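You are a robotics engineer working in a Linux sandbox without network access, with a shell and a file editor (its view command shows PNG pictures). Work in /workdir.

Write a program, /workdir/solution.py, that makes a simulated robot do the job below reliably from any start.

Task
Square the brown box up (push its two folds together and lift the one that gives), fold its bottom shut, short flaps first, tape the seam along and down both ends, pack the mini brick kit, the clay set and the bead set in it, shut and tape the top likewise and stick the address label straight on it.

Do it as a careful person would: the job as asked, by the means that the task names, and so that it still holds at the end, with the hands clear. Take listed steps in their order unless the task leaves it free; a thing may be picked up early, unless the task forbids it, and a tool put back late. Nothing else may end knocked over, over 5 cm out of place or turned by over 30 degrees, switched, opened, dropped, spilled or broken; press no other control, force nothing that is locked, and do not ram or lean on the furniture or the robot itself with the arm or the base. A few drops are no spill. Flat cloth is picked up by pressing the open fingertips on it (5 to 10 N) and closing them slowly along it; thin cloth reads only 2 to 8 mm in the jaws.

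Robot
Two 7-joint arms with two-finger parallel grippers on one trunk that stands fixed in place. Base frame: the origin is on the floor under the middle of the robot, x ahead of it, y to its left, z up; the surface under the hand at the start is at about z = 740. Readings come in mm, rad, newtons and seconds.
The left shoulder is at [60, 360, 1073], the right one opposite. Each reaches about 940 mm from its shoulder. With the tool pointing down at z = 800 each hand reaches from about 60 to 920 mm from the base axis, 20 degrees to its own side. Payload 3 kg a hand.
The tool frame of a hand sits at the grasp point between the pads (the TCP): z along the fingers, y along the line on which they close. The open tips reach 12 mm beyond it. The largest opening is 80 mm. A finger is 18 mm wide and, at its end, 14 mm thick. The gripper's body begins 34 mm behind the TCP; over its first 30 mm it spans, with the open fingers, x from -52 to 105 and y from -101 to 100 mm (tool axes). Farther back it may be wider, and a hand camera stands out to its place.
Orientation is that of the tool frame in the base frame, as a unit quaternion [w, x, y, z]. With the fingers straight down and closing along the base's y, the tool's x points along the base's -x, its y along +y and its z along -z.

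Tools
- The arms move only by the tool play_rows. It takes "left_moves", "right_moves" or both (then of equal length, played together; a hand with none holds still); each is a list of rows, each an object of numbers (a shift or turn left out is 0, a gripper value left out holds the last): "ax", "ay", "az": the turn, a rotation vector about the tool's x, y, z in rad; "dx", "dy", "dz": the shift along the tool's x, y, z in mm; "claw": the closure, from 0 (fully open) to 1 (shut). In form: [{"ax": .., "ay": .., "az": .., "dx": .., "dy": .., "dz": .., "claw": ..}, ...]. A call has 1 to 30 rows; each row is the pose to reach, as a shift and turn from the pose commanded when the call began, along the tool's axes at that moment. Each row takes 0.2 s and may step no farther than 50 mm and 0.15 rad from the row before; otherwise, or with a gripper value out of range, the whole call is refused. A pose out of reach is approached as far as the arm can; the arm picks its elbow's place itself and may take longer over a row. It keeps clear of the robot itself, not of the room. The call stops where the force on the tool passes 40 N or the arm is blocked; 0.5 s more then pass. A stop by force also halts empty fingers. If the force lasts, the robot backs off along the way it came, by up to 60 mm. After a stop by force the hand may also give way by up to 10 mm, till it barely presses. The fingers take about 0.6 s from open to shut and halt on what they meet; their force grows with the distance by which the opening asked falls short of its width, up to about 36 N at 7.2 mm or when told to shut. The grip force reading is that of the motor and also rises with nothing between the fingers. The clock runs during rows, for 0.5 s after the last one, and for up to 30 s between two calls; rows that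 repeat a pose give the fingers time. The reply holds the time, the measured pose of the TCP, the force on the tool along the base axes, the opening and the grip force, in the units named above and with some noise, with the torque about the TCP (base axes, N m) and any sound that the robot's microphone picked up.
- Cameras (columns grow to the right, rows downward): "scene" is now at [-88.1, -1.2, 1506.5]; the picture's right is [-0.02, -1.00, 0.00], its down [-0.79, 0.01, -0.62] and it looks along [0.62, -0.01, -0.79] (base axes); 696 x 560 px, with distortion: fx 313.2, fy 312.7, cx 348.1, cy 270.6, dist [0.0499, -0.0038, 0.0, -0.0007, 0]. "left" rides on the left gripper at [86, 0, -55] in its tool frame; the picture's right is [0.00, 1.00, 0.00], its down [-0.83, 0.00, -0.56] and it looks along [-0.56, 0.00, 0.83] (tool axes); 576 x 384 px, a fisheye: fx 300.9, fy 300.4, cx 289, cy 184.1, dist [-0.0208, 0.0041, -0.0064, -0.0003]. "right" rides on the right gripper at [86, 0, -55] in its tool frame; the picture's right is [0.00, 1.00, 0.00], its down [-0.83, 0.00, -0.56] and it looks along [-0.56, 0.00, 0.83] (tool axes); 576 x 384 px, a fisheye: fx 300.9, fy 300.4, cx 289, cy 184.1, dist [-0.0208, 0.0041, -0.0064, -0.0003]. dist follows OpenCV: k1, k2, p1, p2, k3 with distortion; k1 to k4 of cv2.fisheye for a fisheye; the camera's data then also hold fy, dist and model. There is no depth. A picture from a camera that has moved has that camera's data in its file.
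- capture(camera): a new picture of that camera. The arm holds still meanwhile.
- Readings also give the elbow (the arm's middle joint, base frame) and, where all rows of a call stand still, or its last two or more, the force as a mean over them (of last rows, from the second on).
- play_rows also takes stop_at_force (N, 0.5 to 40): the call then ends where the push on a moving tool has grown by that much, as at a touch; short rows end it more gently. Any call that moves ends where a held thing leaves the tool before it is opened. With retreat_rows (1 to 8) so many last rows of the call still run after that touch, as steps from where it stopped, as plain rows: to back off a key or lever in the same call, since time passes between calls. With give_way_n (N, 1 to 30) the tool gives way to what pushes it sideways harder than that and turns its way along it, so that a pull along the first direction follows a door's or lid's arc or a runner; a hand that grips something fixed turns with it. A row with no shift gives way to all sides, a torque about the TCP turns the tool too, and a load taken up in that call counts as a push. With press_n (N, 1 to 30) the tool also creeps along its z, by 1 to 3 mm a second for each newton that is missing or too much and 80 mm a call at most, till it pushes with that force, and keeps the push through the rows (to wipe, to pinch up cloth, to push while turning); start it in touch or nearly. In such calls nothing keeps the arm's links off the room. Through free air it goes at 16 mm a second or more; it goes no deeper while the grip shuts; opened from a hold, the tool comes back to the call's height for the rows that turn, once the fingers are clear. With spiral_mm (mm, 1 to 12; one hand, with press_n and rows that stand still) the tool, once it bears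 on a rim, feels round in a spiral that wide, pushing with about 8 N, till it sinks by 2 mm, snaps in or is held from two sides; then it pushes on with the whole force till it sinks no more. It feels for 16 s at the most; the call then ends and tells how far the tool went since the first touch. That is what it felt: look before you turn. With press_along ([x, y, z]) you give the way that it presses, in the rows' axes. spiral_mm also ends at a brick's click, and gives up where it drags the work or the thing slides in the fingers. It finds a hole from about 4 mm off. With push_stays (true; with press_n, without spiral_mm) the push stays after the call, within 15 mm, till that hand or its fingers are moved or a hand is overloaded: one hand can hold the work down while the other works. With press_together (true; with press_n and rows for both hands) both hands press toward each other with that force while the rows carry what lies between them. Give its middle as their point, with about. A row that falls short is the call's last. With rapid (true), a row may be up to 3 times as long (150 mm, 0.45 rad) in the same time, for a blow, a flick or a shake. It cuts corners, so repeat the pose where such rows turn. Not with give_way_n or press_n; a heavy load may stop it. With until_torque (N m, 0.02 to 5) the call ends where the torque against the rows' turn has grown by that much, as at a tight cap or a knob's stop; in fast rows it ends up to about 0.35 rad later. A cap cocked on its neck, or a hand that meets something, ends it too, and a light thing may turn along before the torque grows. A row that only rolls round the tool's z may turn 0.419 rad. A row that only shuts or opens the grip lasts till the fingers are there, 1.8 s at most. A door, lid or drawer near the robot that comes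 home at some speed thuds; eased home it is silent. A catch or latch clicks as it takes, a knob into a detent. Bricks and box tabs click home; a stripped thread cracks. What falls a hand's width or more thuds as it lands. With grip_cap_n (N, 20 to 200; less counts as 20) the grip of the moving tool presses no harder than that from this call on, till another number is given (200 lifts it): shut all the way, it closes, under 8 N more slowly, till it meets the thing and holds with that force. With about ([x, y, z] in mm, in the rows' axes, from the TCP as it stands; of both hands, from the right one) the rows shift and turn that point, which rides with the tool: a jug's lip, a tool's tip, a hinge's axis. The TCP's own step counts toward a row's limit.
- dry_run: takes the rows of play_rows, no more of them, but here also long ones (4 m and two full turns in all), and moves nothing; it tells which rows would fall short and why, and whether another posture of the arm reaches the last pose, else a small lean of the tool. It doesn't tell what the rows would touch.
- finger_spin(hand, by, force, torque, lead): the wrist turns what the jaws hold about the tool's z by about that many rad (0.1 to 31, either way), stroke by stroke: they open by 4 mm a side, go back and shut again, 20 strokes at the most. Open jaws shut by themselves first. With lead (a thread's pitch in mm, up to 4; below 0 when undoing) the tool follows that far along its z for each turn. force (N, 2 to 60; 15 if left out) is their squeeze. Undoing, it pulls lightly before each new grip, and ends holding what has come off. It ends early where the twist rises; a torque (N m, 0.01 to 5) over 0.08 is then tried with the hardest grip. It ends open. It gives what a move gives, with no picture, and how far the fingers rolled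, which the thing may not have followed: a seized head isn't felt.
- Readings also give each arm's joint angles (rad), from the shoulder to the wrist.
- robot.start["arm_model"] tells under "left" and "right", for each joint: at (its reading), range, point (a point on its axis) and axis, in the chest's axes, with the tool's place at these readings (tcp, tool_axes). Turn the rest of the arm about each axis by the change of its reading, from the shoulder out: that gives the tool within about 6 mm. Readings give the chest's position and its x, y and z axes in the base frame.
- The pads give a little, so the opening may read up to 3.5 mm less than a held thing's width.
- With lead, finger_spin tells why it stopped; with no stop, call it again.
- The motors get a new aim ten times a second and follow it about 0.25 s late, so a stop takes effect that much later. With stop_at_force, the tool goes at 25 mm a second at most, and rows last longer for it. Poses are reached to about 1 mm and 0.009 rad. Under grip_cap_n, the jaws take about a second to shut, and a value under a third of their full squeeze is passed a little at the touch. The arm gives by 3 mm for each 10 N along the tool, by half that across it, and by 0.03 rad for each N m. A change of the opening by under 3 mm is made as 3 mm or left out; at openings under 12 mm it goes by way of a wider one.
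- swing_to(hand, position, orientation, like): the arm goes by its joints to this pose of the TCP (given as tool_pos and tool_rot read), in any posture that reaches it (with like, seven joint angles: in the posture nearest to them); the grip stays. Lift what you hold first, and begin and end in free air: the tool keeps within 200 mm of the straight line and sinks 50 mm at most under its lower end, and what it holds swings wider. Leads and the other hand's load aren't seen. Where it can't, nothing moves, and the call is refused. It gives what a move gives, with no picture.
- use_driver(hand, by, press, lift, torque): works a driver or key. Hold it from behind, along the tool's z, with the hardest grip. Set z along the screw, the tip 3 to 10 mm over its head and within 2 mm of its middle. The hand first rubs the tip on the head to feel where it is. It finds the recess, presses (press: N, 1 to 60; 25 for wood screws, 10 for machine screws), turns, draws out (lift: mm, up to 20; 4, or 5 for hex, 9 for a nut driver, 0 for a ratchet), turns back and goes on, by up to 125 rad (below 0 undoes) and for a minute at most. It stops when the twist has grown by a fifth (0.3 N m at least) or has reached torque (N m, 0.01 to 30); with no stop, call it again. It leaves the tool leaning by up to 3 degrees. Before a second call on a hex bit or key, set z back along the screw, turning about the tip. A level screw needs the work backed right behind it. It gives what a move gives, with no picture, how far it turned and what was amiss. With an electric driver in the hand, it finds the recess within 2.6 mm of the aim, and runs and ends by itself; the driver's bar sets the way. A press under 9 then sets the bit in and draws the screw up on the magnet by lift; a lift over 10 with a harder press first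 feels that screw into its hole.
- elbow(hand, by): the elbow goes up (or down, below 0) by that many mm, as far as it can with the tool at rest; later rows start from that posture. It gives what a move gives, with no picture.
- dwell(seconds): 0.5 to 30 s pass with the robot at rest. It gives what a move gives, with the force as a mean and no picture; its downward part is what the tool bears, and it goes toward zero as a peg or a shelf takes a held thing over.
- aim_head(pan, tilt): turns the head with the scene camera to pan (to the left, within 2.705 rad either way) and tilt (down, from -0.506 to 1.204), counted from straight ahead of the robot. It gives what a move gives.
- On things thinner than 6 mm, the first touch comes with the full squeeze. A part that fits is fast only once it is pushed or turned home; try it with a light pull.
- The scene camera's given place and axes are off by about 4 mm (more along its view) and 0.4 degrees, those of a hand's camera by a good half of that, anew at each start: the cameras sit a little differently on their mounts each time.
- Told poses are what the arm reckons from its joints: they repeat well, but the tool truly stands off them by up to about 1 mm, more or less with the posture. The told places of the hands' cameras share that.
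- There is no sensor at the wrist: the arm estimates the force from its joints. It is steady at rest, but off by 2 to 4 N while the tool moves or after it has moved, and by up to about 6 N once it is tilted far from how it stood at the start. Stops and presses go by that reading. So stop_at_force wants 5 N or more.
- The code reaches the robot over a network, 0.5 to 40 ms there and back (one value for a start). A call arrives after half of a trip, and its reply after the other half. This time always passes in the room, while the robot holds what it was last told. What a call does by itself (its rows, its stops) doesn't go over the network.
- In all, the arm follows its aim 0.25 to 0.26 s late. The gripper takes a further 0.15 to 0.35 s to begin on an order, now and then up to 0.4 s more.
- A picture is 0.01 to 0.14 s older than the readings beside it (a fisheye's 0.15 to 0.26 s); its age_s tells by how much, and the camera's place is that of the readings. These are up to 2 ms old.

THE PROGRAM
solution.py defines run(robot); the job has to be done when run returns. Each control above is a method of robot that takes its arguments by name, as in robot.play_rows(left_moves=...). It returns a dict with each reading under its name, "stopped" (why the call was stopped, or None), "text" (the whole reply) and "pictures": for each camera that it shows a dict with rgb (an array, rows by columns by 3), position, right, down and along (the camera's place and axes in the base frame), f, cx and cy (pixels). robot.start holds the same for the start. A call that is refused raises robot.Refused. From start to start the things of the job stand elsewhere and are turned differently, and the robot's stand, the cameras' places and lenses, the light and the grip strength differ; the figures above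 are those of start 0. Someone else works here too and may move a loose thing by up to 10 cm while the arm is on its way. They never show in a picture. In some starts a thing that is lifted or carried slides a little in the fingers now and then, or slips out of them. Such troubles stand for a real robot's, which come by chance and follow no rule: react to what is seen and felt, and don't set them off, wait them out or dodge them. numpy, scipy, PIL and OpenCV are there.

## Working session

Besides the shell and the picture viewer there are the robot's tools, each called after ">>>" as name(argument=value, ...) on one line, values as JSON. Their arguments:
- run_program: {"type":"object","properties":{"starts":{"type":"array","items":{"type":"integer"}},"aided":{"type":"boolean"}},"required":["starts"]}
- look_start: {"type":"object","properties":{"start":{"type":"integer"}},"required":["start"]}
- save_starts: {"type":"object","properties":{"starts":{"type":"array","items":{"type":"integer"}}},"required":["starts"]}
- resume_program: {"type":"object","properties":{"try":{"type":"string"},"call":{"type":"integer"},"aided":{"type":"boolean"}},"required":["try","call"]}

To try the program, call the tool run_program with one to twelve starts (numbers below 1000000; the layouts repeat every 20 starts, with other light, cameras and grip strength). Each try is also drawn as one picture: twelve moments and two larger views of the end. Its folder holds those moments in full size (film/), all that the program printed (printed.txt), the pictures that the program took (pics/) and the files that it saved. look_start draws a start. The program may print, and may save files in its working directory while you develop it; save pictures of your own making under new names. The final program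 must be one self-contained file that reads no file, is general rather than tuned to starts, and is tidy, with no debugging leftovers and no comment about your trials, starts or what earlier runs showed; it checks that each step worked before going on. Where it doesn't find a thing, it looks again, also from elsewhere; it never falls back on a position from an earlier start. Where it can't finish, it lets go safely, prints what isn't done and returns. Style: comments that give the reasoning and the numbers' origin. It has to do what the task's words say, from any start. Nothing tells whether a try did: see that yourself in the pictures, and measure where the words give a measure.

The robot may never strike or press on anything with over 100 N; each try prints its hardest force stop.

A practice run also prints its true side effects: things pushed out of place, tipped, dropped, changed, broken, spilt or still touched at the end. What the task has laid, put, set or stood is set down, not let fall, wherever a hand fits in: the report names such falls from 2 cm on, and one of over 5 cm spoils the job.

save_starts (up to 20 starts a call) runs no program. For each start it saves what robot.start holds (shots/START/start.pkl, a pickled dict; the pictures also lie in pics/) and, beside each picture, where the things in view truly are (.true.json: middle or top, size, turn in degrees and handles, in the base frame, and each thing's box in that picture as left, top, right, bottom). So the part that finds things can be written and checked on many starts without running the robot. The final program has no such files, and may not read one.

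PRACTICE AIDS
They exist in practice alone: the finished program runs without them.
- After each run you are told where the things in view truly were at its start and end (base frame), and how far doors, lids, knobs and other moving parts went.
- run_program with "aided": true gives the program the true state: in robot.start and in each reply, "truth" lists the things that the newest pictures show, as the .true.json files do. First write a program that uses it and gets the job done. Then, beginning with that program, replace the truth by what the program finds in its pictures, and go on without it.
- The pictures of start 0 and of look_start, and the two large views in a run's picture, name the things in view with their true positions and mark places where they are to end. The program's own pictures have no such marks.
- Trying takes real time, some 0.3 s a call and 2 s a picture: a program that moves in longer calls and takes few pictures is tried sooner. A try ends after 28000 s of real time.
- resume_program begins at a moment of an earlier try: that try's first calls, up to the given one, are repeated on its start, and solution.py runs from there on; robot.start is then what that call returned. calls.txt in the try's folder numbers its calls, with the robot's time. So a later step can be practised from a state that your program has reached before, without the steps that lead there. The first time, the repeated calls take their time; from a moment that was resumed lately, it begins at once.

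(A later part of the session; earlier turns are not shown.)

```bash
cd /workdir; cat src/6_rig.py src/7_plan.py
```

```text
# ---------------------------------------------------------------------------------- the robot
class Stopped(Trouble):
    """The robot ended a move early."""


class Rig:
    """The robot, commanded in poses of the base frame."""

    TRAVEL = 1130  # hands cross the table and change posture this high, 110 mm over the standing box

    def __init__(self, robot):
        self.robot, self.reply = robot, robot.start
        self.arms = {hand: Arm(robot.start, hand) for hand in HANDS}
        self.aim = {hand: self.pose(hand) for hand in HANDS}
        self.first = {hand: self.joints(hand)[0] for hand in HANDS}
        self.casts = {}   # each camera's picture of the table's grey
        self.shifts = {}  # corrections to the cameras' told places
        self.sounds = ""

    def call(self, control, **arguments):
        self.reply = getattr(self.robot, control)(**arguments)
        self.sounds += "".join(line for line in self.reply["text"].splitlines() if line.startswith("heard"))
        return self.reply

    def pose(self, hand):
        w, x, y, z = self.reply[hand + "_tool_rot"]
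        return np.array(self.reply[hand + "_tool_pos"]), Rotation.from_quat([x, y, z, w]).as_matrix()

    def joints(self, hand):
        return np.array([self.reply[hand + "_joint angles"]])

    def force(self, hand):
        return np.array(self.reply[hand + "_ft_force"])

    def torque(self, hand):
        return np.array(self.reply[hand + "_wrist_torque"])

    def opening(self, hand):
        return self.reply[hand + "_grip_width"]

    def rows(self, hand, poses, claw=None):
        """Poses as the robot takes them: shifts and turns from the hand's aim."""
        origin, axes = self.aim[hand]
        return [dict(zip(("dx", "dy", "dz", "ax", "ay", "az", "claw"),
                         map(float, [*axes.T @ (p - origin), *rotvec(axes.T @ R), *[claw] * (claw is not None)])))
                for p, R in poses]

    def move(self, paths, pace=45, claw=None, **options):
        """Plays {hand: [pose, ...]} at no more than `pace` mm a row (0.2 s).  `claw` may differ by hand."""
        claws = claw if isinstance(claw, dict) else dict.fromkeys(HANDS, claw)
        steps = subdivide({hand: [self.aim[hand], *path] for hand, path in paths.items()}, pace, 0.14)
        for first in range(1, max(map(len, steps.values())), 30):
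            batch = {hand: poses[first:first + 30] for hand, poses in steps.items()}
            reply = self.call("play_rows", **{hand + "_moves": self.rows(hand, poses, claws[hand])
                                              for hand, poses in batch.items()}, **options)
            self.aim.update({hand: poses[-1] for hand, poses in batch.items()})
            if reply["stopped"] or "out of reach" in reply["text"]:
                self.aim.update({hand: self.pose(hand) for hand in (HANDS if reply["stopped"] else batch)})
                raise Stopped(reply["stopped"] or "a pose was out of reach")

    def go(self, poses, pace=45, claw=None):
        self.move({hand: [pose] for hand, pose in poses.items()}, pace, claw)

    def grip(self, hand, claw, force=200):
        self.move({hand: [self.aim[hand]] * 2}, claw=claw, grip_cap_n=force)

    def feel(self, poses, push, goal, depths):
        """Goes to poses(depth), depth by depth, till push() has grown by `goal`.  Gives that depth, or None."""
        before = push()
        for depth in depths:
            self.go(poses(depth))
            if push() - before >= goal:
                return depth
        return None

    # ------------------------------------------------------------------------------ postures
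    def overhead(self, hand, pose, height=TRAVEL):
        """A pose raised to the travelling height, and drawn in where the arm could not reach it there."""
        position, R = raised(pose, height)
        reach = position - R[:, 2] * 250 - self.arms[hand].points[1]  # from the shoulder to the wrist, 740 mm at the most
        spare = math.sqrt(max(720 ** 2 - reach[2] ** 2, 0)) / norm(reach[:2])
        return position + vec(*reach[:2], 0) * min(spare - 1, 0), R

    def scores(self, paths, entering, staying):
        """The ease of playing paths side by side, for each left posture with each right one; and those postures.

        A hand that is `entering` comes to its path from above, as it stands (None) or after a swing.  One
        that is `staying` goes on from where it is.  Any other is free to choose its posture later.
        """
        steps = subdivide({hand: [self.aim[hand] if hand in staying else self.overhead(hand, path[0]), *path]
                           for hand, path in paths.items()}, 40, 0.14)
        lead = subdivide({hand: [self.aim[hand], steps[hand][0]] for hand in entering}, 40, 0.14)
        count, waiting = max(map(len, steps.values())), max(map(len, lead.values()), default=0)
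        eases, postures, hopeful, balls = {}, {}, {}, {}
        for hand, arm in self.arms.items():
            now = self.joints(hand)
            ease, starts, trail = vec(0.5), [None], np.tile(now, (count, 1, 1))
            if hand in staying:
                ease, trail = arm.follow(now, steps[hand])
                ease = vec(0.5) if entering else ease  # it has no choice, so it is only in the other's way
            elif hand in entering:
                lead_ease, way = arm.follow(now, lead[hand])
                starts = np.vstack([way[-1], arm.postures(steps[hand][0])])
                ease, trail = arm.follow(starts, steps[hand])
                ease[0] = min(ease[0], lead_ease[0])
                # A swing takes time and is less foreseeable, so it has to be clearly better.
                ease[1:] -= np.clip(ease[1:], 0, 0.5) * (0.4 + 0.03 * np.abs(starts[1:] - now).sum(1))
                starts = [None, *starts[1:]]
            elif hand in paths:
                starts = np.vstack([now, arm.postures(steps[hand][0])])
                ease, trail = arm.follow(starts, steps[hand])
            if isinstance(paths, Laden):
                ease = np.minimum(ease, np.maximum(arm.elbow_room(trail[::2]), 0.01))
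            if isinstance(paths, Among) and hand in paths:
                ease = np.minimum(ease, np.maximum(arm.wrist_room(trail, paths.obstacles), -0.1))
            trail = np.concatenate([np.tile(now, (waiting, len(ease), 1)), trail])
            if hand in entering:
                trail[:waiting, 0] = way[:, 0]
            hopeful[hand] = ease > min(ease.max(), 0) - 0.05
            centres, radii = arm.balls(trail[::2, hopeful[hand]].reshape(-1, 7))
            eases[hand], postures[hand] = ease, starts
            balls[hand] = centres.reshape(-1, hopeful[hand].sum(), len(radii), 3), radii
        score = np.minimum.outer(eases["left"], eases["right"])
        if entering or staying or len(paths) == 2:
            room = np.full(score.shape, -9.0)  # the robot stops by itself where these balls come within 30 mm
            room[np.ix_(hopeful["left"], hopeful["right"])] = (gaps(balls["left"], balls["right"]) - 30) / 100
            score = np.minimum(score, room)
        return score + 1e-3 * np.add.outer(eases["left"], eases["right"]), postures

    def choices(self, paths, entering=(), staying=()):
        """Ways to play paths, the best first: (ease, {hand: posture to swing to beforehand, or None}).

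        `paths` may be a list of such, which the left hand plays from one posture while the right one changes its own.
        """
        first, *others = paths if isinstance(paths, list) else [paths]
        score, postures = self.scores(first, entering, staying)
        for other in others:
            score = np.minimum(score, self.scores(other, entering, staying)[0].max(1, keepdims=True))
        order = np.dstack(np.unravel_index(np.argsort(-score, axis=None), score.shape))[0]
        return [(score[i, j], {"left": postures["left"][i], "right": postures["right"][j]}) for i, j in order]

    def swing(self, hand, pose, posture):
        x, y, z, w = map(float, Rotation.from_matrix(pose[1]).as_quat())
        reply = self.call("swing_to", hand=hand, position=pose[0].tolist(), orientation=[w, x, y, z],
                          like=posture.tolist())
        self.aim[hand] = self.pose(hand) if reply["stopped"] else pose
        if reply["stopped"]:
            raise Stopped(reply["stopped"])

    def jams(self, paths):
        """The hands whose arms the robot itself foresees getting stuck on these paths, which the model here can miss."""
        for shift, swing in ((45, 0.15), (70, 0.22), (100, 0.3), (180, 0.6), (400, 1.2)):
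            steps = subdivide({hand: [self.aim[hand], *path] for hand, path in paths.items()}, shift, swing)
            if max(map(len, steps.values())) <= 31:
                break
        text = self.robot.dry_run(**{hand + "_moves": self.rows(hand, poses[1:31]) for hand, poses in steps.items()})["text"]
        if len(paths) == 2 and "meet the other arm" in text:
            return HANDS
        return [hand for hand in paths if re.search(hand + r" hand would fall short[^\n]*at its end", text)]

    def enter(self, paths, claw=None, hands=HANDS, staying=()):
        """Brings the hands over the starts of their paths, in postures from which these can be played."""
        ahead = paths[0] if isinstance(paths, list) else paths
        above = {hand: self.overhead(hand, ahead[hand][0]) for hand in hands if hand in ahead}
        self.rise(above)
        refused, jamming = [], []

        def untried(postures):
            """No swing that was refused, and not the same postures as when the arms would have jammed."""
            def alike(hand, q):
                return np.abs((self.joints(hand) if postures[hand] is None else postures[hand]) - q).max() < 0.3

            return not (any(postures[hand] is not None and alike(hand, q) for hand, q in refused)
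                        or any(all(alike(hand, q) for hand, q in stuck.items()) for stuck in jamming))

        for attempt in range(9):
            ease, postures = next((option for option in self.choices(paths, above, staying) if untried(option[1])), (-1, {}))
            try:
                if attempt == 0 and ease < 0 or attempt == 4:
                    self.untangle(above)
                    refused = []
                elif ease > -0.15:
                    swings = [hand for hand in above if postures[hand] is not None]
                    if len(swings) < len(above):
                        self.go({hand: pose for hand, pose in above.items() if hand not in swings}, claw=claw)
                    for hand in swings:
                        refused.append((hand, postures[hand]))
                        self.swing(hand, above[hand], postures[hand])
                        refused.pop()
                    if swings and claw is not None:
                        self.go(above, claw=claw)
                    stuck = {hand: self.joints(hand) for hand in self.jams({hand: ahead[hand] for hand in (*above, *staying)})
                             if hand in above}
                    if not stuck or len(jamming) > 2:
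                        return
                    jamming.append(stuck)
            except (Stopped, self.robot.Refused):
                continue
        if not jamming:
            raise Trouble("the arms find no posture for the next step")

    def ways_up(self, hand):
        """Other ways up than the straight one: out from the shoulder, for an arm that is folded tight, and tipping."""
        low, (position, R) = raised(self.aim[hand], 950), self.overhead(hand, self.aim[hand], 1040)
        out = unit((position - self.arms[hand].points[1]) * (1, 1, 0))
        tips = [np.eye(3)] + [turn(heading(yaw), 30) for yaw in range(0, 360, 60)]
        return [[shifted(low, out * far / 2), (position + out * far, tip @ R)] for tip in tips for far in (0, 80, 160)]

    def rise(self, hands):
        """Lifts the hands to the travelling height; less where the arms would jam, but clear of the standing box."""
        if all(self.aim[hand][0][2] > self.TRAVEL - 1 for hand in hands):
            return
        for height in (self.TRAVEL, 1080, 1040, 1000):
            paths = {hand: [raised(self.aim[hand], 950), self.overhead(hand, self.aim[hand], height)] for hand in hands}
            if self.choices(paths, staying=hands)[0][0] > 0:
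                break
        with contextlib.suppress(Stopped):
            self.move(paths)
        for hand in hands:
            if self.aim[hand][0][2] < 980:
                ways = self.ways_up(hand)
                self.move({hand: next((way for way in ways if not self.jams({hand: way})), ways[0])})

    def untangle(self, hands):
        """Takes the hands out to their own sides, with the elbows up as the robot started.

        The robot refuses a swing for which it finds no way; from another place it mostly finds one.
        """
        self.rise(hands)
        for hand in hands:
            side = vec(470, SIDES[hand] * 330 - 100, self.TRAVEL)
            for via in (side, side + (90, 0, 60), side + (0, SIDES[hand] * 150, 120), None):
                try:
                    self.swing(hand, (side, lean(X)), self.first[hand])
                    break
                except (Stopped, self.robot.Refused):
                    if via is not None:
                        with contextlib.suppress(Stopped):
                            self.go({hand: (via, self.aim[hand][1])})

    # ------------------------------------------------------------------------------ cameras
    def look(self, *cameras):
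        """New views.  The robot's own parts are masked out of them."""
        views = []
        for camera in cameras:
            picture = self.robot.capture(camera=camera)["pictures"][camera]
            balls = [(vec(60, y, 780), 110) for y in (360, -360)]  # the arms' feet
            for hand, arm in self.arms.items():
                if hand != camera:
                    centres, radii = arm.balls(self.joints(hand))
                    balls += zip(centres[0], radii + 14)
                (tcp, R), half = self.pose(hand), self.opening(hand) / 2
                balls += [(tcp + R @ (0, side * (half + y), z), radius) for side in (1, -1)
                          for y, z, radius in ((7, 4, 17), (13, -12, 19), (17, -27, 21))]
                balls += [(tcp + R @ (0, y, -63), 40) for y in range(-90, 91, 20)]
            views.append(View(picture, balls, self.casts.get(camera), self.shifts.get(camera, 0.0)))
            self.casts.setdefault(camera, views[-1].grey)
        return views


# ---------------------------------------------------------------------------------- the plan
def sweep(paths, opening=60):
    """The points that the hands pass through on {hand: [pose, ...]}, as far as they are low enough to meet anything."""
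    points = np.vstack([swept(path, hand_points(opening)) for path in paths.values()])
    return points[points[:, 2] < TABLE + 285]


class Planner:
    """Chooses where on the table each stage is done, by the room there and by what the arms can do."""

    ROOM = 5      # the least distance planned from anything; the cameras err by 2 to 3 mm
    EASY = 0.12   # rad from the joints' limits that is good enough
    GUN_POINTS = (np.vstack(GUN_BODY) - GUN_GRIP) @ GUN_GRASP[1]  # the held gun, in tool axes

    def __init__(self, rig, edge, gun, fixed, loose):
        self.rig, self.edge, self.gun, self.fixed, self.loose = rig, edge, gun, fixed, loose

    def inside(self, point):
        """How far a point lies in from the table's near edge."""
        return (vec(point[0], point[1], TABLE) - self.edge[0]) @ self.edge[1]

    def ease(self, *stages):
        """The ease of the hardest of these paths; the rest are not played once one is hopeless."""
        worst = 0.5
        for paths in stages:
            worst = min(worst, self.rig.choices(paths)[0][0])
            if worst < 0:
                break
        return worst

    def pick(self, options, points, stages):
        """The first option that has room and is easy, else the easiest.

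        Those with sets in the way come later.  Where none has room, the roomiest that at worst brushes a thing will do.
        """
        fixed, loose, tight = Obstacles(self.fixed), Obstacles(self.loose), []

        def roomy():
            later = []
            for rank, option in enumerate(options):
                while later and later[0][0] < rank - 40:
                    yield later.pop(0)[1]
                swept_points = points(option)
                if swept_points[:, 2].min() < TABLE - 3:
                    continue
                spare = fixed.room(swept_points)
                if spare <= self.ROOM:
                    tight.append((-round(spare / 2), option))
                elif loose.room(swept_points) > self.ROOM:
                    yield option
                else:
                    later.append((rank, option))
            yield from (option for _, option in later)

        def easiest(candidates):
            best = (0.0, None)
            for tried, option in enumerate(itertools.islice(candidates, 90)):
                best = max(best, (self.ease(*stages(option)), option), key=lambda pair: pair[0])
                if best[0] >= (self.EASY if tried < 14 else self.EASY / 2):
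                    break
            return best[1]

        best = easiest(roomy())
        if best is None:
            best = easiest(option for lack, option in sorted(tight, key=lambda pair: pair[0]) if lack < 3)
        if best is None:
            raise Trouble("there is no place on the table where the arms can do the next step")
        return best

    @staticmethod
    def slide_points(place, goal):
        return np.vstack([edge_points(placed([FLAT], place + (goal - place) * share)) for share in (0.3, 0.6, 1)])

    @staticmethod
    def flat_points(place):
        return np.vstack([sweep(squaring(place), 48), edge_points(placed([FLAT], place)), sweep(first_hold(place), 30)])

    def flat_place(self, place):
        """Where the box can be squared: where it lies, or the shortest slide away."""
        shifts = sorted(itertools.product(range(-75, 76, 15), range(-90, 91, 15), range(-32, 33, 8)),
                        key=lambda s: math.hypot(s[0], s[1], 3 * s[2]))
        fixed = Obstacles(self.fixed)
        places = (place + shift for shift in shifts if not any(shift)
                  or self.inside(place + shift) > 110 and fixed.room(self.slide_points(place, place + shift)) > 3)
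        return self.pick(places, self.flat_points, lambda place: [squaring(place), first_hold(place)])

    def work_stages(self, box):
        """The hands' paths for shutting and taping a box where it stands."""
        box = box.with_flaps(0, -87 * (box.tilt == 0))
        return [shutting(box, self.gun.place), both(short_flaps(box, SHORT_TRACK))] + [both(splay(box))] * box.splayed

    def work_points(self, box):
        (tape, flaps), *others = self.work_stages(box)
        splayed = box.with_flaps(0, -87 * (box.tilt == 0)).parts()
        return np.vstack([sweep({"left": tape["left"]}), *map(sweep, [flaps, *others]), edge_points(splayed[:1] + splayed[5:]),
                          swept(gun_run(box)[:2], self.GUN_POINTS)])

    @staticmethod
    def carry_points(carry):
        goal = edge_points(carry.goal.parts())
        return np.vstack([sweep(carry.whole(), 30), goal[goal[:, 2] > TABLE]])

    def places(self, best, xs, ys, yaws):
        """Places on a grid, the nearest to `best` first; the box's seam has to be well over the table."""
        grid = [vec(*place) for place in itertools.product(xs, ys, yaws) if self.inside(place) > 88]
        return sorted(grid, key=lambda place: norm((place - best) * (1, 0.5, 4)))

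    def work_places(self, box, tilt):
        """The right arm gets its wrist round the gun only near the robot, with the box turned toward it."""
        others = Obstacles([thing for thing in self.fixed if thing is not self.gun])
        for place in self.places((430, -180, 68), range(400, 501, 10), range(-300, -59, 30), (54, 61, 68, 75)):
            shut = box.moved(place, tilt).with_flaps(90, 90)
            fetching = swept(gun_way(shut, self.gun.place), np.vstack([hand_points(64), self.GUN_POINTS]))
            if min(Obstacles([shut.obstacle()]).room(fetching), others.room(fetching),
                   others.room(sweep({"right": gun_run(shut)}))) > self.ROOM:
                yield place

    def to_bottom_work(self, box):
        """The carry that stands the lying box on its top flaps, where its bottom can be shut and taped."""
        def points(carry):
            return np.vstack([self.carry_points(carry), self.work_points(carry.goal), sweep(both(back(carry).arrive()), 30)])

        def back(carry):
            return Carry(carry.goal, carry.goal.moved(carry.goal.place, 90), 65)

        carries = (Carry(box, box.moved(place, 180), roll) for place in self.work_places(box, 180) for roll in (-25, -10))
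        return self.pick(carries, points, lambda carry: [both(back(carry).arrive()), carry.whole(), *self.work_stages(carry.goal)])

    def to_side(self, box):
        """The carry that lays it down again, squarely before the robot, where the next grip is easy."""
        def onward(carry):
            return Carry(carry.goal, carry.goal.moved(carry.goal.place, 0), 65)

        places = self.places((490, -170, 90), range(380, 581, 20), range(-320, -59, 20), (80, 90, 100, 110))
        return self.pick((Carry(box, box.moved(place, 90), 65) for place in places if self.inside(place) > 115),
                         lambda carry: np.vstack([self.carry_points(carry), self.carry_points(onward(carry))]),
                         lambda carry: [carry.whole(), onward(carry).whole()])

    def to_upright(self, box):
        places = [box.place] + self.places(box.place, range(380, 581, 20), range(-320, -59, 20), (80, 90, 100, 110))
        return self.pick((Carry(box, box.moved(place, 0), roll) for place in places for roll in (65, 75)),
                         self.carry_points, lambda carry: [carry.whole()])

    def top_work(self, box):
        """Where the upright box can be packed, shut and taped."""
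        return self.pick((box.moved(place) for place in self.work_places(box, 0)), self.work_points, self.work_stages)

    def in_the_way(self, thing, points, boxes):
        """Whether a set lies among the points, or so near to a box that it could not be picked up."""
        near = Obstacles(boxes)
        return min(Obstacles([thing]).room(points), near.room(edge_points(placed(thing.shape, thing.place))),
                   max(set_grasp(thing, thing.place, end, near)[1] for end in (1, -1))) < self.ROOM

    def on_table(self, points):
        """The table is known to reach as far to the left as the things on it."""
        leftmost = max(thing.place[1] for thing in self.fixed + self.loose) + 40
        return min(map(self.inside, points)) > 0 and points[:, 1].mean() < leftmost

    def aside(self, thing, points):
        """The nearest place for a set that is clear of the points, and from which it can be picked up again."""
        others, spare = Obstacles(self.fixed), Thing(thing.name, thing.colour, thing.shape)
        for shift in sorted(itertools.product(range(-240, 241, 20), range(-240, 241, 20), (0, -30, 30, -60, 60, 90)), key=norm):
            spare.place = thing.place + shift
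            block = edge_points(placed(thing.shape, spare.place), 15)
            if self.on_table(block) and others.room(block) > 12 and Obstacles([spare]).room(points) > 18 \
                    and all(set_grasp(thing, spare.place, end, others)[1] >= self.ROOM for end in (1, -1)) \
                    and self.grasp(thing, spare.place, lambda grasp: [])[0] > self.EASY:
                return spare.place
        raise Trouble(f"there is no room to set the {thing.name} aside")

    def grasp(self, thing, place, onward):
        """The best way to pick up a set at `place` and follow onward(grasp): (score, hand, grasp, paths).

        The score is below 0 where the hand has no room or the arm no posture.
        """
        others, options = Obstacles(self.fixed), []
        for hand, end in itertools.product(HANDS, (1, -1)):
            grasp, room = set_grasp(thing, place, end, others)
            pose = grasp_at(place, grasp)
            path = [pose, raised(pose, 1010), *onward(grasp)]
            paths = Among(others, alone(hand, path + [self.rig.overhead(hand, path[-1])]))
            options.append((min(self.ease(paths), 0.3, 0.3 * room / self.ROOM), hand, grasp, paths))
        return max(options, key=lambda option: option[0])

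    def freer_place(self, thing, onward):
        """The nearest place, a straight slide away, where a set can be picked up with ease; or None."""
        others, shoulders = Obstacles(self.fixed), [arm.points[1][:2] for arm in self.rig.arms.values()]

        def block(place):
            return edge_points(placed(thing.shape, place), 15)

        least = min(others.room(block(thing.place)), self.ROOM) - 1
        for shift in sorted(itertools.product(range(-160, 161, 20), range(-160, 161, 20), [0]), key=norm)[5:]:
            place = thing.place + shift
            if cdist([place[:2]], shoulders).min() < 780 and self.on_table(block(place)) \
                    and all(others.room(block(between)) > least for between in np.linspace(thing.place, place, 9)) \
                    and max(set_grasp(thing, place, end, others)[1] for end in (1, -1)) >= self.ROOM \
                    and self.grasp(thing, place, onward)[0] > self.EASY:
                return place
        return None

    def dragging(self, thing, goal, hand, *spot):
        poses = [on_set(thing, place, *spot) for place in (thing.place, goal)]
        return Among(Obstacles(self.fixed), alone(hand, [shifted(poses[0], Z * 90), *poses, shifted(poses[1], Z * 90)]))

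    def fingertips(self, thing, goal):
        """How a hand can bear on a set all the way to `goal`: (hand, along, orientation).  Leaning, it reaches farther."""
        end, yaws = SETS[thing.name][1] / 2 - 10, sorted(range(-160, 181, 20), key=abs)
        options = ((hand, along, lean(-heading(yaw), -tip)) for along in (0, end, -end) for yaw in yaws
                   for tip in (2, 20, 40) for hand in HANDS)
        return self.pick(options, lambda option: sweep(self.dragging(thing, goal, *option), 8),
                         lambda option: [self.dragging(thing, goal, *option)])
```

```bash
cd /workdir; sed -n 1,400p src/8_job.py
```

```text
# ---------------------------------------------------------------------------------- the job
GIVE = 0.62   # mm by which the two hands together give way to each newton between them
GENTLE = 24   # N of grip for the sets, whose card gives from about 35 N on


class Job:
    """The steps of the task.  Each looks again before it touches, and checks what it has done."""

    def __init__(self, robot):
        self.rig = Rig(robot)
        self.flat = FlatBox()
        self.sets = [set_of(name) for name in SETS]  # those that are not packed yet
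        self.gun = Thing("tape gun", "red", GUN_RED, GUN_BODY)
        self.label, self.leaflet = Label(), Leaflet()
        self.box = self.edge = None
        self.gun_home = None  # where the gun belongs, while it is away from there
        self.unloaded = {}  # each hand's force reading in free air
        self.held = {}      # for a hand that holds something: the way back to that thing's place

    @property
    def fixed(self):
        return [thing for thing in (self.gun, self.label, self.leaflet) if thing.place is not None]

    @property
    def box_thing(self):
        return self.box.obstacle() if self.box else self.flat

    @property
    def plan(self):
        return Planner(self.rig, self.edge, self.gun, self.fixed, self.sets)

    def plan_for(self, thing, boxes=()):
        """A planner for handling one thing, to which all others are fixed."""
        others = [other for other in [*self.sets, *self.fixed, self.box_thing, *boxes] if other is not thing]
        return Planner(self.rig, self.edge, self.gun, others, [thing])

    # ------------------------------------------------------------------------------ looking
    def home(self, *hands, shift=(0, 0, 0)):
        self.rig.enter({hand: [shifted(HOME[hand], shift)] for hand in hands or HANDS}, claw=0)

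    def search(self, things):
        """Looks for the things from above, and from other places till they are all found.  Gives the last views."""
        for shift in ((0, 0, 0), (-90, 70, 40), (90, -70, 40), (0, -260, 0), (0, 220, 0)):
            self.home(shift=shift)
            views = self.rig.look("scene", *HANDS)
            things = [thing for thing in things if not thing.find(views)]
            if not set(things) - {self.leaflet}:
                return views
        raise Trouble(f"the {things[0].name} was not found")

    def survey(self):
        """Finds everything.  The far scene camera errs by up to 20 mm, so it is first made to agree with the hands'."""
        self.rig.call("aim_head", pan=-0.25, tilt=0.95)
        scene, *near = self.search([self.flat])
        places = [self.flat.place for views in ([scene], near) if self.flat.find(views)]
        if len(places) == 2:
            self.rig.shifts["scene"] = self.rig.shifts.get("scene", 0.0) + (places[1] - places[0]) * (1, 1, 0)
        self.edge = table_edge(self.search([self.flat, *self.sets, self.gun, self.label, self.leaflet])[0])

    def still_there(self, thing, *cameras):
        """Looks from close by.  Tells whether the thing is near enough to where it was for the hands to go on."""
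        before = thing.place
        if not thing.find(self.rig.look(*cameras)):
            self.search([thing])
            return False
        return apart(thing.place, before) < 18

    def see_box(self, before=None, loose=5.0):
        """Measures the box from above, with a hand's camera on either side of it.  `before` is what to expect."""
        before = before or self.box
        for shift in ((0, 0, 0), (-60, 50, 50), (60, -50, 50)):
            self.rig.enter({hand: [shifted(vantage(before.place, hand), shift)] for hand in HANDS}, claw=0)
            views = self.rig.look("scene", *HANDS)
            box, match = before.refit(views, loose=loose)
            for dx, dy in sorted(itertools.product(range(-100, 101, 50), repeat=2), key=norm)[1:]:
                if match > 0.6:
                    break
                box, match = max((box, match), before.moved(before.place + (dx, dy, 0)).refit(views, 30, loose),
                                 key=lambda pair: pair[1])
            if match > 0.5:
                self.box = box
                return
        raise Trouble("the box does not stand as it should")

    def box_stayed(self):
        """A look from where the hands are.  That sees too little to measure by, but shows if the box was moved."""
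        box, match = self.box.refit(self.rig.look("scene", *HANDS), 15)
        return match > 0.4 and apart(box.place, self.box.place) < 14

    # ------------------------------------------------------------------------------ the sets
    def take(self, thing, onward):
        """Picks a set up with the hand that can also follow onward(grasp).  Gives the hand and its grasp."""
        rig, (width, height), bumped = self.rig, SETS[thing.name][2:], False
        plan = self.plan_for(thing)
        for _ in range(7):
            score, hand, grasp, paths = plan.grasp(thing, thing.place, onward)
            goal, bumped = plan.freer_place(thing, onward) if score < 0 or bumped else None, False
            if goal is not None:
                self.drag(thing, goal)
                continue
            rig.enter(paths, claw=1 - (width + 14) / 80)
            try:
                if not self.close_in(thing, hand, grasp):
                    continue
                pose = grasp_at(thing.place, grasp)
                rig.move({hand: [raised(pose, TABLE + 56), pose]}, stop_at_force=12)
                rig.grip(hand, 1, GENTLE)
                rig.go({hand: shifted(pose, Z * 30)}, 10)
                if height - 6 < rig.opening(hand) < width + 6:  # after a fall it may lie on its side
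                    self.held[hand] = [raised(pose, 1010), pose]
                    return hand, grasp
                if rig.opening(hand) > 8:
                    rig.go({hand: pose}, 10)
                    self.let_go(hand, 14)
            except Stopped:
                bumped = rig.opening(hand) > width + 6
            rig.go({hand: shifted(rig.aim[hand], Z * 75)})
            self.search([thing])
        raise Trouble(f"the {thing.name} could not be picked up")

    def drag(self, thing, goal):
        """Slides a set that is hemmed in or too far off, under the fingertips of one hand."""
        rig, plan = self.rig, self.plan_for(thing)
        hand, *spot = plan.fingertips(thing, goal)

        def over(height, place=None):
            return {hand: shifted(on_set(thing, thing.place if place is None else place, *spot), Z * height)}

        rig.enter(plan.dragging(thing, goal, hand, *spot), 0.9)
        rig.go(over(90))
        if not self.still_there(thing, "scene", hand):
            return
        rig.go(over(10), 25)
        height = rig.feel(over, lambda: rig.force(hand)[2], 6, np.arange(4, -8, -1.5))
        if height is not None:
            rig.go(over(height, goal), 8)
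            thing.place = goal
        rig.go(over(90), 25)
        self.search([thing])

    def close_in(self, thing, hand, grasp):
        """Comes down on a set, looking till just before the fingers reach it.  Tells whether it stayed in its place."""
        for height, cameras, options in ((120, ("scene", hand), {}), (62, (hand,), {"stop_at_force": 12})):
            self.rig.move({hand: [peering(grasp_at(thing.place, grasp), height)]}, **options)
            if not self.still_there(thing, *cameras):
                return False
        return True

    def let_go(self, hand, room):
        """Opens the fingers by `room` mm."""
        self.rig.grip(hand, max(0, 1 - (self.rig.opening(hand) + room) / 80), GENTLE)
        self.held.pop(hand, None)

    def check_grip(self, hand, thing):
        """Fingers that have lost their load shut all the way."""
        if self.rig.opening(hand) < 8:
            del self.held[hand]
            raise Trouble(f"the {thing.name} slipped out of the fingers")

    def put_back(self, hand, room):
        """Takes what a hand holds back the way it came, from the nearest pose of that way on."""
        way = self.held[hand]
        nearest = np.argmin([norm(position - self.rig.aim[hand][0]) for position, _ in way])
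        if way[nearest:-3]:
            self.rig.move({hand: way[nearest:-3]}, 35)
        self.set_down(hand, way[-3:], room)

    def put_here(self, hand, room):
        """Lowers what a hand holds till it meets something, and lets go."""
        position, R = self.rig.aim[hand]
        with contextlib.suppress(Stopped):
            self.rig.move({hand: [(vec(position[0], position[1], TABLE + 15), R)]}, stop_at_force=8)
        self.let_go(hand, room)

    def set_down(self, hand, way, room):
        """Carries what a hand holds along a way that ends on the table, and lets go when the table bears it."""
        rig, pose = self.rig, way[-1]
        way = way[:-1] + [shifted(pose, Z * 16)]
        level = [raised(rig.aim[hand], way[0][0][2]), raised(way[0], rig.aim[hand][0][2])]
        box = Obstacles([self.box_thing])
        if rig.choices(Among(box, {hand: level + way + [pose]}), staying=[hand])[0][0] < 0.03:
            rig.enter(Among(box, {hand: way + [pose]}))
            level = []
        rig.move({hand: level + way[:1]}, 35)
        rig.move({hand: way[1:]}, 20)
        rig.feel(lambda height: {hand: shifted(pose, Z * height)}, lambda: rig.force(hand)[2], 5, (13, 10, 7, 4, 2, 0, -2, -4))
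        self.let_go(hand, room)
        rig.go({hand: shifted(pose, Z * 100)}, 30)

    def make_room(self, points, *coming):
        """Sets aside the sets that lie among the points, or that a box in a coming place would hem in."""
        boxes = [box.obstacle() for box in coming]
        for thing in self.sets:
            if self.plan.in_the_way(thing, points, boxes):
                place = self.plan_for(thing, boxes).aside(thing, points)
                hand, grasp = self.take(thing, lambda grasp: [grasp_at(place, grasp)])
                self.set_down(hand, [raised(grasp_at(place, grasp), 875), grasp_at(place, grasp)], 14)
                thing.place = place

    def splay(self):
        """Bends the long flaps right out, as the gripper's body is wider than the box."""
        rig = self.rig
        self.make_room(self.plan.work_points(self.box), self.box.with_flaps(0, -87))
        self.approach(lambda: both(splay(self.box)), 0.5)
        poses = splay(self.box)
        rig.move(both(poses[:3]), 25)
        rig.move(both(poses[3:]), 7)
        self.box = self.box.with_flaps(0, -87)

    def pack_set(self):
        rig, thing = self.rig, self.sets[0]
        self.see_box()

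        def lowered(grasp, height):
            """The hand over the box, turned whichever way round is nearer to how it picks the set up."""
            return min((into_box(self.box, thing.name, grasp, end, height) for end in (1, -1)),
                       key=lambda pose: round(-pose[1][:, 0] @ grasp_at(thing.place, grasp)[1][:, 0], 1))

        hand, grasp = self.take(thing, lambda grasp: [lowered(grasp, 190), lowered(grasp, 0)])

        def over(height):
            return {hand: lowered(grasp, height)}

        try:
            rig.move({hand: [raised(rig.aim[hand], 1010), raised(over(0)[hand], 1010)]}, 35)
            rig.go(over(75), 25)
            self.check_grip(hand, thing)
            rig.move(both([over(21)]), stop_at_force=10)
            rig.feel(over, lambda: rig.force(hand)[2], 5, (17, 13, 9, 6, 3, 1, -1, -3, -5))
            self.let_go(hand, 9)
        except Trouble:  # a set that slips out over the box may well have fallen into its place
            rig.call("dwell", seconds=1)
            if rig.opening(hand) > 8:
                raise
            self.held.pop(hand, None)
            rig.move({hand: [raised(rig.aim[hand], 1010), raised(over(0)[hand], 1010)]})
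        rig.go(over(110), 25)
        if not self.box.holds(thing, rig.look(hand)):
            raise Trouble(f"the {thing.name} is not seen in the box")
        self.sets.remove(thing)

    # ------------------------------------------------------------------------------ squaring
    def slide(self, goal):
        """Slides the flat box under the fingertips of both hands."""
        rig, place = self.rig, self.flat.place
        rig.enter(both([on_flat(place, 100), on_flat(place, 0), on_flat(goal, 0)]), claw=0.2)
        rig.go(on_flat(place, 100))
        if not self.still_there(self.flat, "scene", *HANDS):
            return
        place = self.flat.place
        rig.go(on_flat(place, 12), 30)
        height = rig.feel(lambda height: on_flat(place, height), lambda: min(rig.force(hand)[2] for hand in HANDS),
                          7, np.arange(6, -9, -1.5))
        if height is not None:
            rig.move(both([on_flat(place + (goal - place) * share, height) for share in (0.25, 0.5, 0.75, 1)]), 8)
            self.flat.place = goal
        rig.go(on_flat(self.flat.place, 100), 25)
        self.still_there(self.flat, "scene", *HANDS)

    def reach_folds(self):
        """Brings the hands over the two folds, after making room for them."""
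        for _ in range(6):
            place = self.plan.flat_place(self.flat.place)
            self.make_room(np.vstack([Planner.flat_points(place), Planner.slide_points(self.flat.place, place)]))
            if norm(place - self.flat.place) > 1:
                self.slide(place)
                continue
            self.rig.enter(squaring(place), claw=0.4)
            self.rig.go(folds(place, squeeze=-16, height=100))
            if self.still_there(self.flat, "scene", *HANDS):
                return
        raise Trouble("there is no room to square the box")

    def squeeze(self, u):
        """The force with which the hands press toward each other."""
        return (self.rig.force("left") - self.rig.force("right")) @ u / 2

    def open_up(self):
        """Pushes the folds together and lifts the right one, till the box stands open."""
        rig, place = self.rig, self.flat.place
        u, level = heading(place[2]), 0.0

        def hands(angle, overlap, height=0.0):
            return folds(place, angle, overlap, level + height)

        def span():
            return (rig.pose("left")[0] - rig.pose("right")[0]) @ u

        # The crease is only 3.5 mm over the table, so the table's own height is felt first.
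        rig.move(both([hands(FLAT_ANGLE, -20, height) for height in (25, 6)]), 25)
        rig.feel(lambda height: {"left": hands(FLAT_ANGLE, -20, height)["left"]}, lambda: rig.force("left")[2], 5,
                 np.arange(2.5, -6, -1.5))
        level = rig.pose("left")[0][2] + 0.8 - hands(FLAT_ANGLE, -20)["left"][0][2]
        for force in (28, 33, 37):
            rig.go(hands(FLAT_ANGLE, -16), 3)
            free = self.squeeze(u)
            overlap = rig.feel(lambda overlap: hands(FLAT_ANGLE, overlap), lambda: self.squeeze(u), 8, np.arange(-2, 21, 3.0))
            if overlap is None:
                raise Trouble("the hands did not meet the box's folds")
            touch = overlap - GIVE * (self.squeeze(u) - free)
            rig.go(hands(7, touch + GIVE * 10), 6)
            shut = span()
            rig.go(hands(7, touch + GIVE * force), 4)  # the walls part at 13 to 24 N
            rig.move(both([hands(14, touch + GIVE * 17), hands(21, touch + GIVE * 10)]), 7)
            if shut - span() > 7.5:  # the hands come 10 mm nearer on a box that opens, 5 mm on one that only tilts
                break
            rig.move(both([hands(7, touch + 3), hands(FLAT_ANGLE, touch + 3, 2)]), 8)
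        else:
            raise Trouble("the box's folds did not give")
        rig.move(both([hands(angle, touch + np.interp(angle, (21, 45), (6, 1.5))) for angle in range(25, 91, 5)]), 10)

    def set_creases(self):
        """Shears the box well past square, so that its creases spring back to square and no farther."""
        rig, box = self.rig, opened(self.flat.place)
        rig.go({"right": overfold(box, -8)[0]}, 8)
        sunk = rig.feel(lambda sunk: {"right": overfold(box, sunk)[0]}, lambda: rig.force("right")[2], 8, np.arange(-4, 19, 2.0))
        rig.move({"left": stepping_back(rig.aim["left"], box)}, 35)
        rig.move({"right": overfold(box, sunk or 0)}, 7)
        rig.call("dwell", seconds=6)
        way = overfold(box)
        rig.move({"right": way[::-1]}, 9)
        rig.move({"right": [shifted(way[0], Z * 10 - box.u * 12), shifted(way[0], Z * 130 - box.u * 30)]}, 25)
        self.see_box(box)

    # ------------------------------------------------------------------------------ turning the box
    def approach(self, paths, claw, prepare=tuple):
        """Brings the hands to the start of paths(), and again if the box is then seen to have been moved.

        prepare() may put hands over that start beforehand, in postures of its choice; it gives their names.
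        """
        for last in (False, True):
            planned = paths()
            self.make_room(sweep(planned))
            staying = prepare()
            self.rig.enter(planned, claw, [hand for hand in HANDS if hand not in staying], staying)
            self.rig.go({hand: path[0] for hand, path in planned.items()})
            if last or self.box_stayed():
                return
            self.see_box()

    def carry(self, planned):
        """Takes the box by its end walls and sets it down as planned."""
        rig = self.rig

        def renewed():
            return Carry(self.box, planned.goal, planned.roll)

        self.make_room(Planner.carry_points(planned))
        self.approach(lambda: renewed().whole(), Carry.CLAW)
        carry = renewed()
        rig.move(both(carry.arrive()), 25)
        gap = rig.feel(lambda gap: carry.hands(0, gap), lambda: self.squeeze(carry.box.u), 8, np.arange(4, -12, -1.5))
        if gap is None:
            raise Trouble("the hands did not meet the box's ends")
        way = carry.travel(gap)
        try:
            rig.go(way[0], 20)
            rig.move(both(way), 25)
        except Stopped:  # a fall would knock the box out of square, so it goes back the way it came
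            done = np.argmin([norm(poses["left"][1] - rig.aim["left"][1]) for poses in way[:-1]])
            rig.move(both(way[done::-1] + [carry.hands(0, gap, 12)]), 15)
            self.land(carry, 0, gap)
            raise
        self.land(carry, 1, gap)
        self.box = self.box.moved(carry.goal.place, carry.goal.tilt)
        self.see_box()

    def land(self, carry, share, gap):
        """Lowers the box till the table bears it, and lets go."""
        rig = self.rig
        rise = rig.feel(lambda rise: carry.hands(share, gap, rise), lambda: sum(rig.force(hand)[2] for hand in HANDS),
                        6, np.arange(6, -9, -2.0))
        rise = (rise or 0) + 1
        rig.move(both([carry.hands(share, 3, rise), carry.hands(share, 12, rise)]), 4)
        rig.move(both(carry.leave(share)[1:]), 30)

    def turn_bottom_up(self):
        if self.box.tilt == 90:
            self.carry(self.plan.to_bottom_work(self.box))

    def lay_down(self):
        if self.box.tilt == 180:
            self.carry(self.plan.to_side(self.box))

    def stand_up(self):
        if self.box.tilt == 90:
            self.carry(self.plan.to_upright(self.box))

    def bring_near(self):
        """Draws the upright box to its work place by one flap."""
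        rig, goal = self.rig, self.plan.top_work(self.box)

        def way(hand, end):
            boxes = [self.box.moved(self.box.place + (goal.place - self.box.place) * share) for share in np.linspace(0, 1, 5)]
            return alone(hand, [pinch_flap(self.box, hand, end, 70)] + [pinch_flap(box, hand, end) for box in boxes])

        hand, end = max(itertools.product(HANDS, (1, -1)), key=lambda grip: self.plan.ease(way(*grip)))
        self.make_room(edge_points(goal.parts()), goal)
        self.approach(lambda: way(hand, end), 0.3)
        path = way(hand, end)[hand]
```

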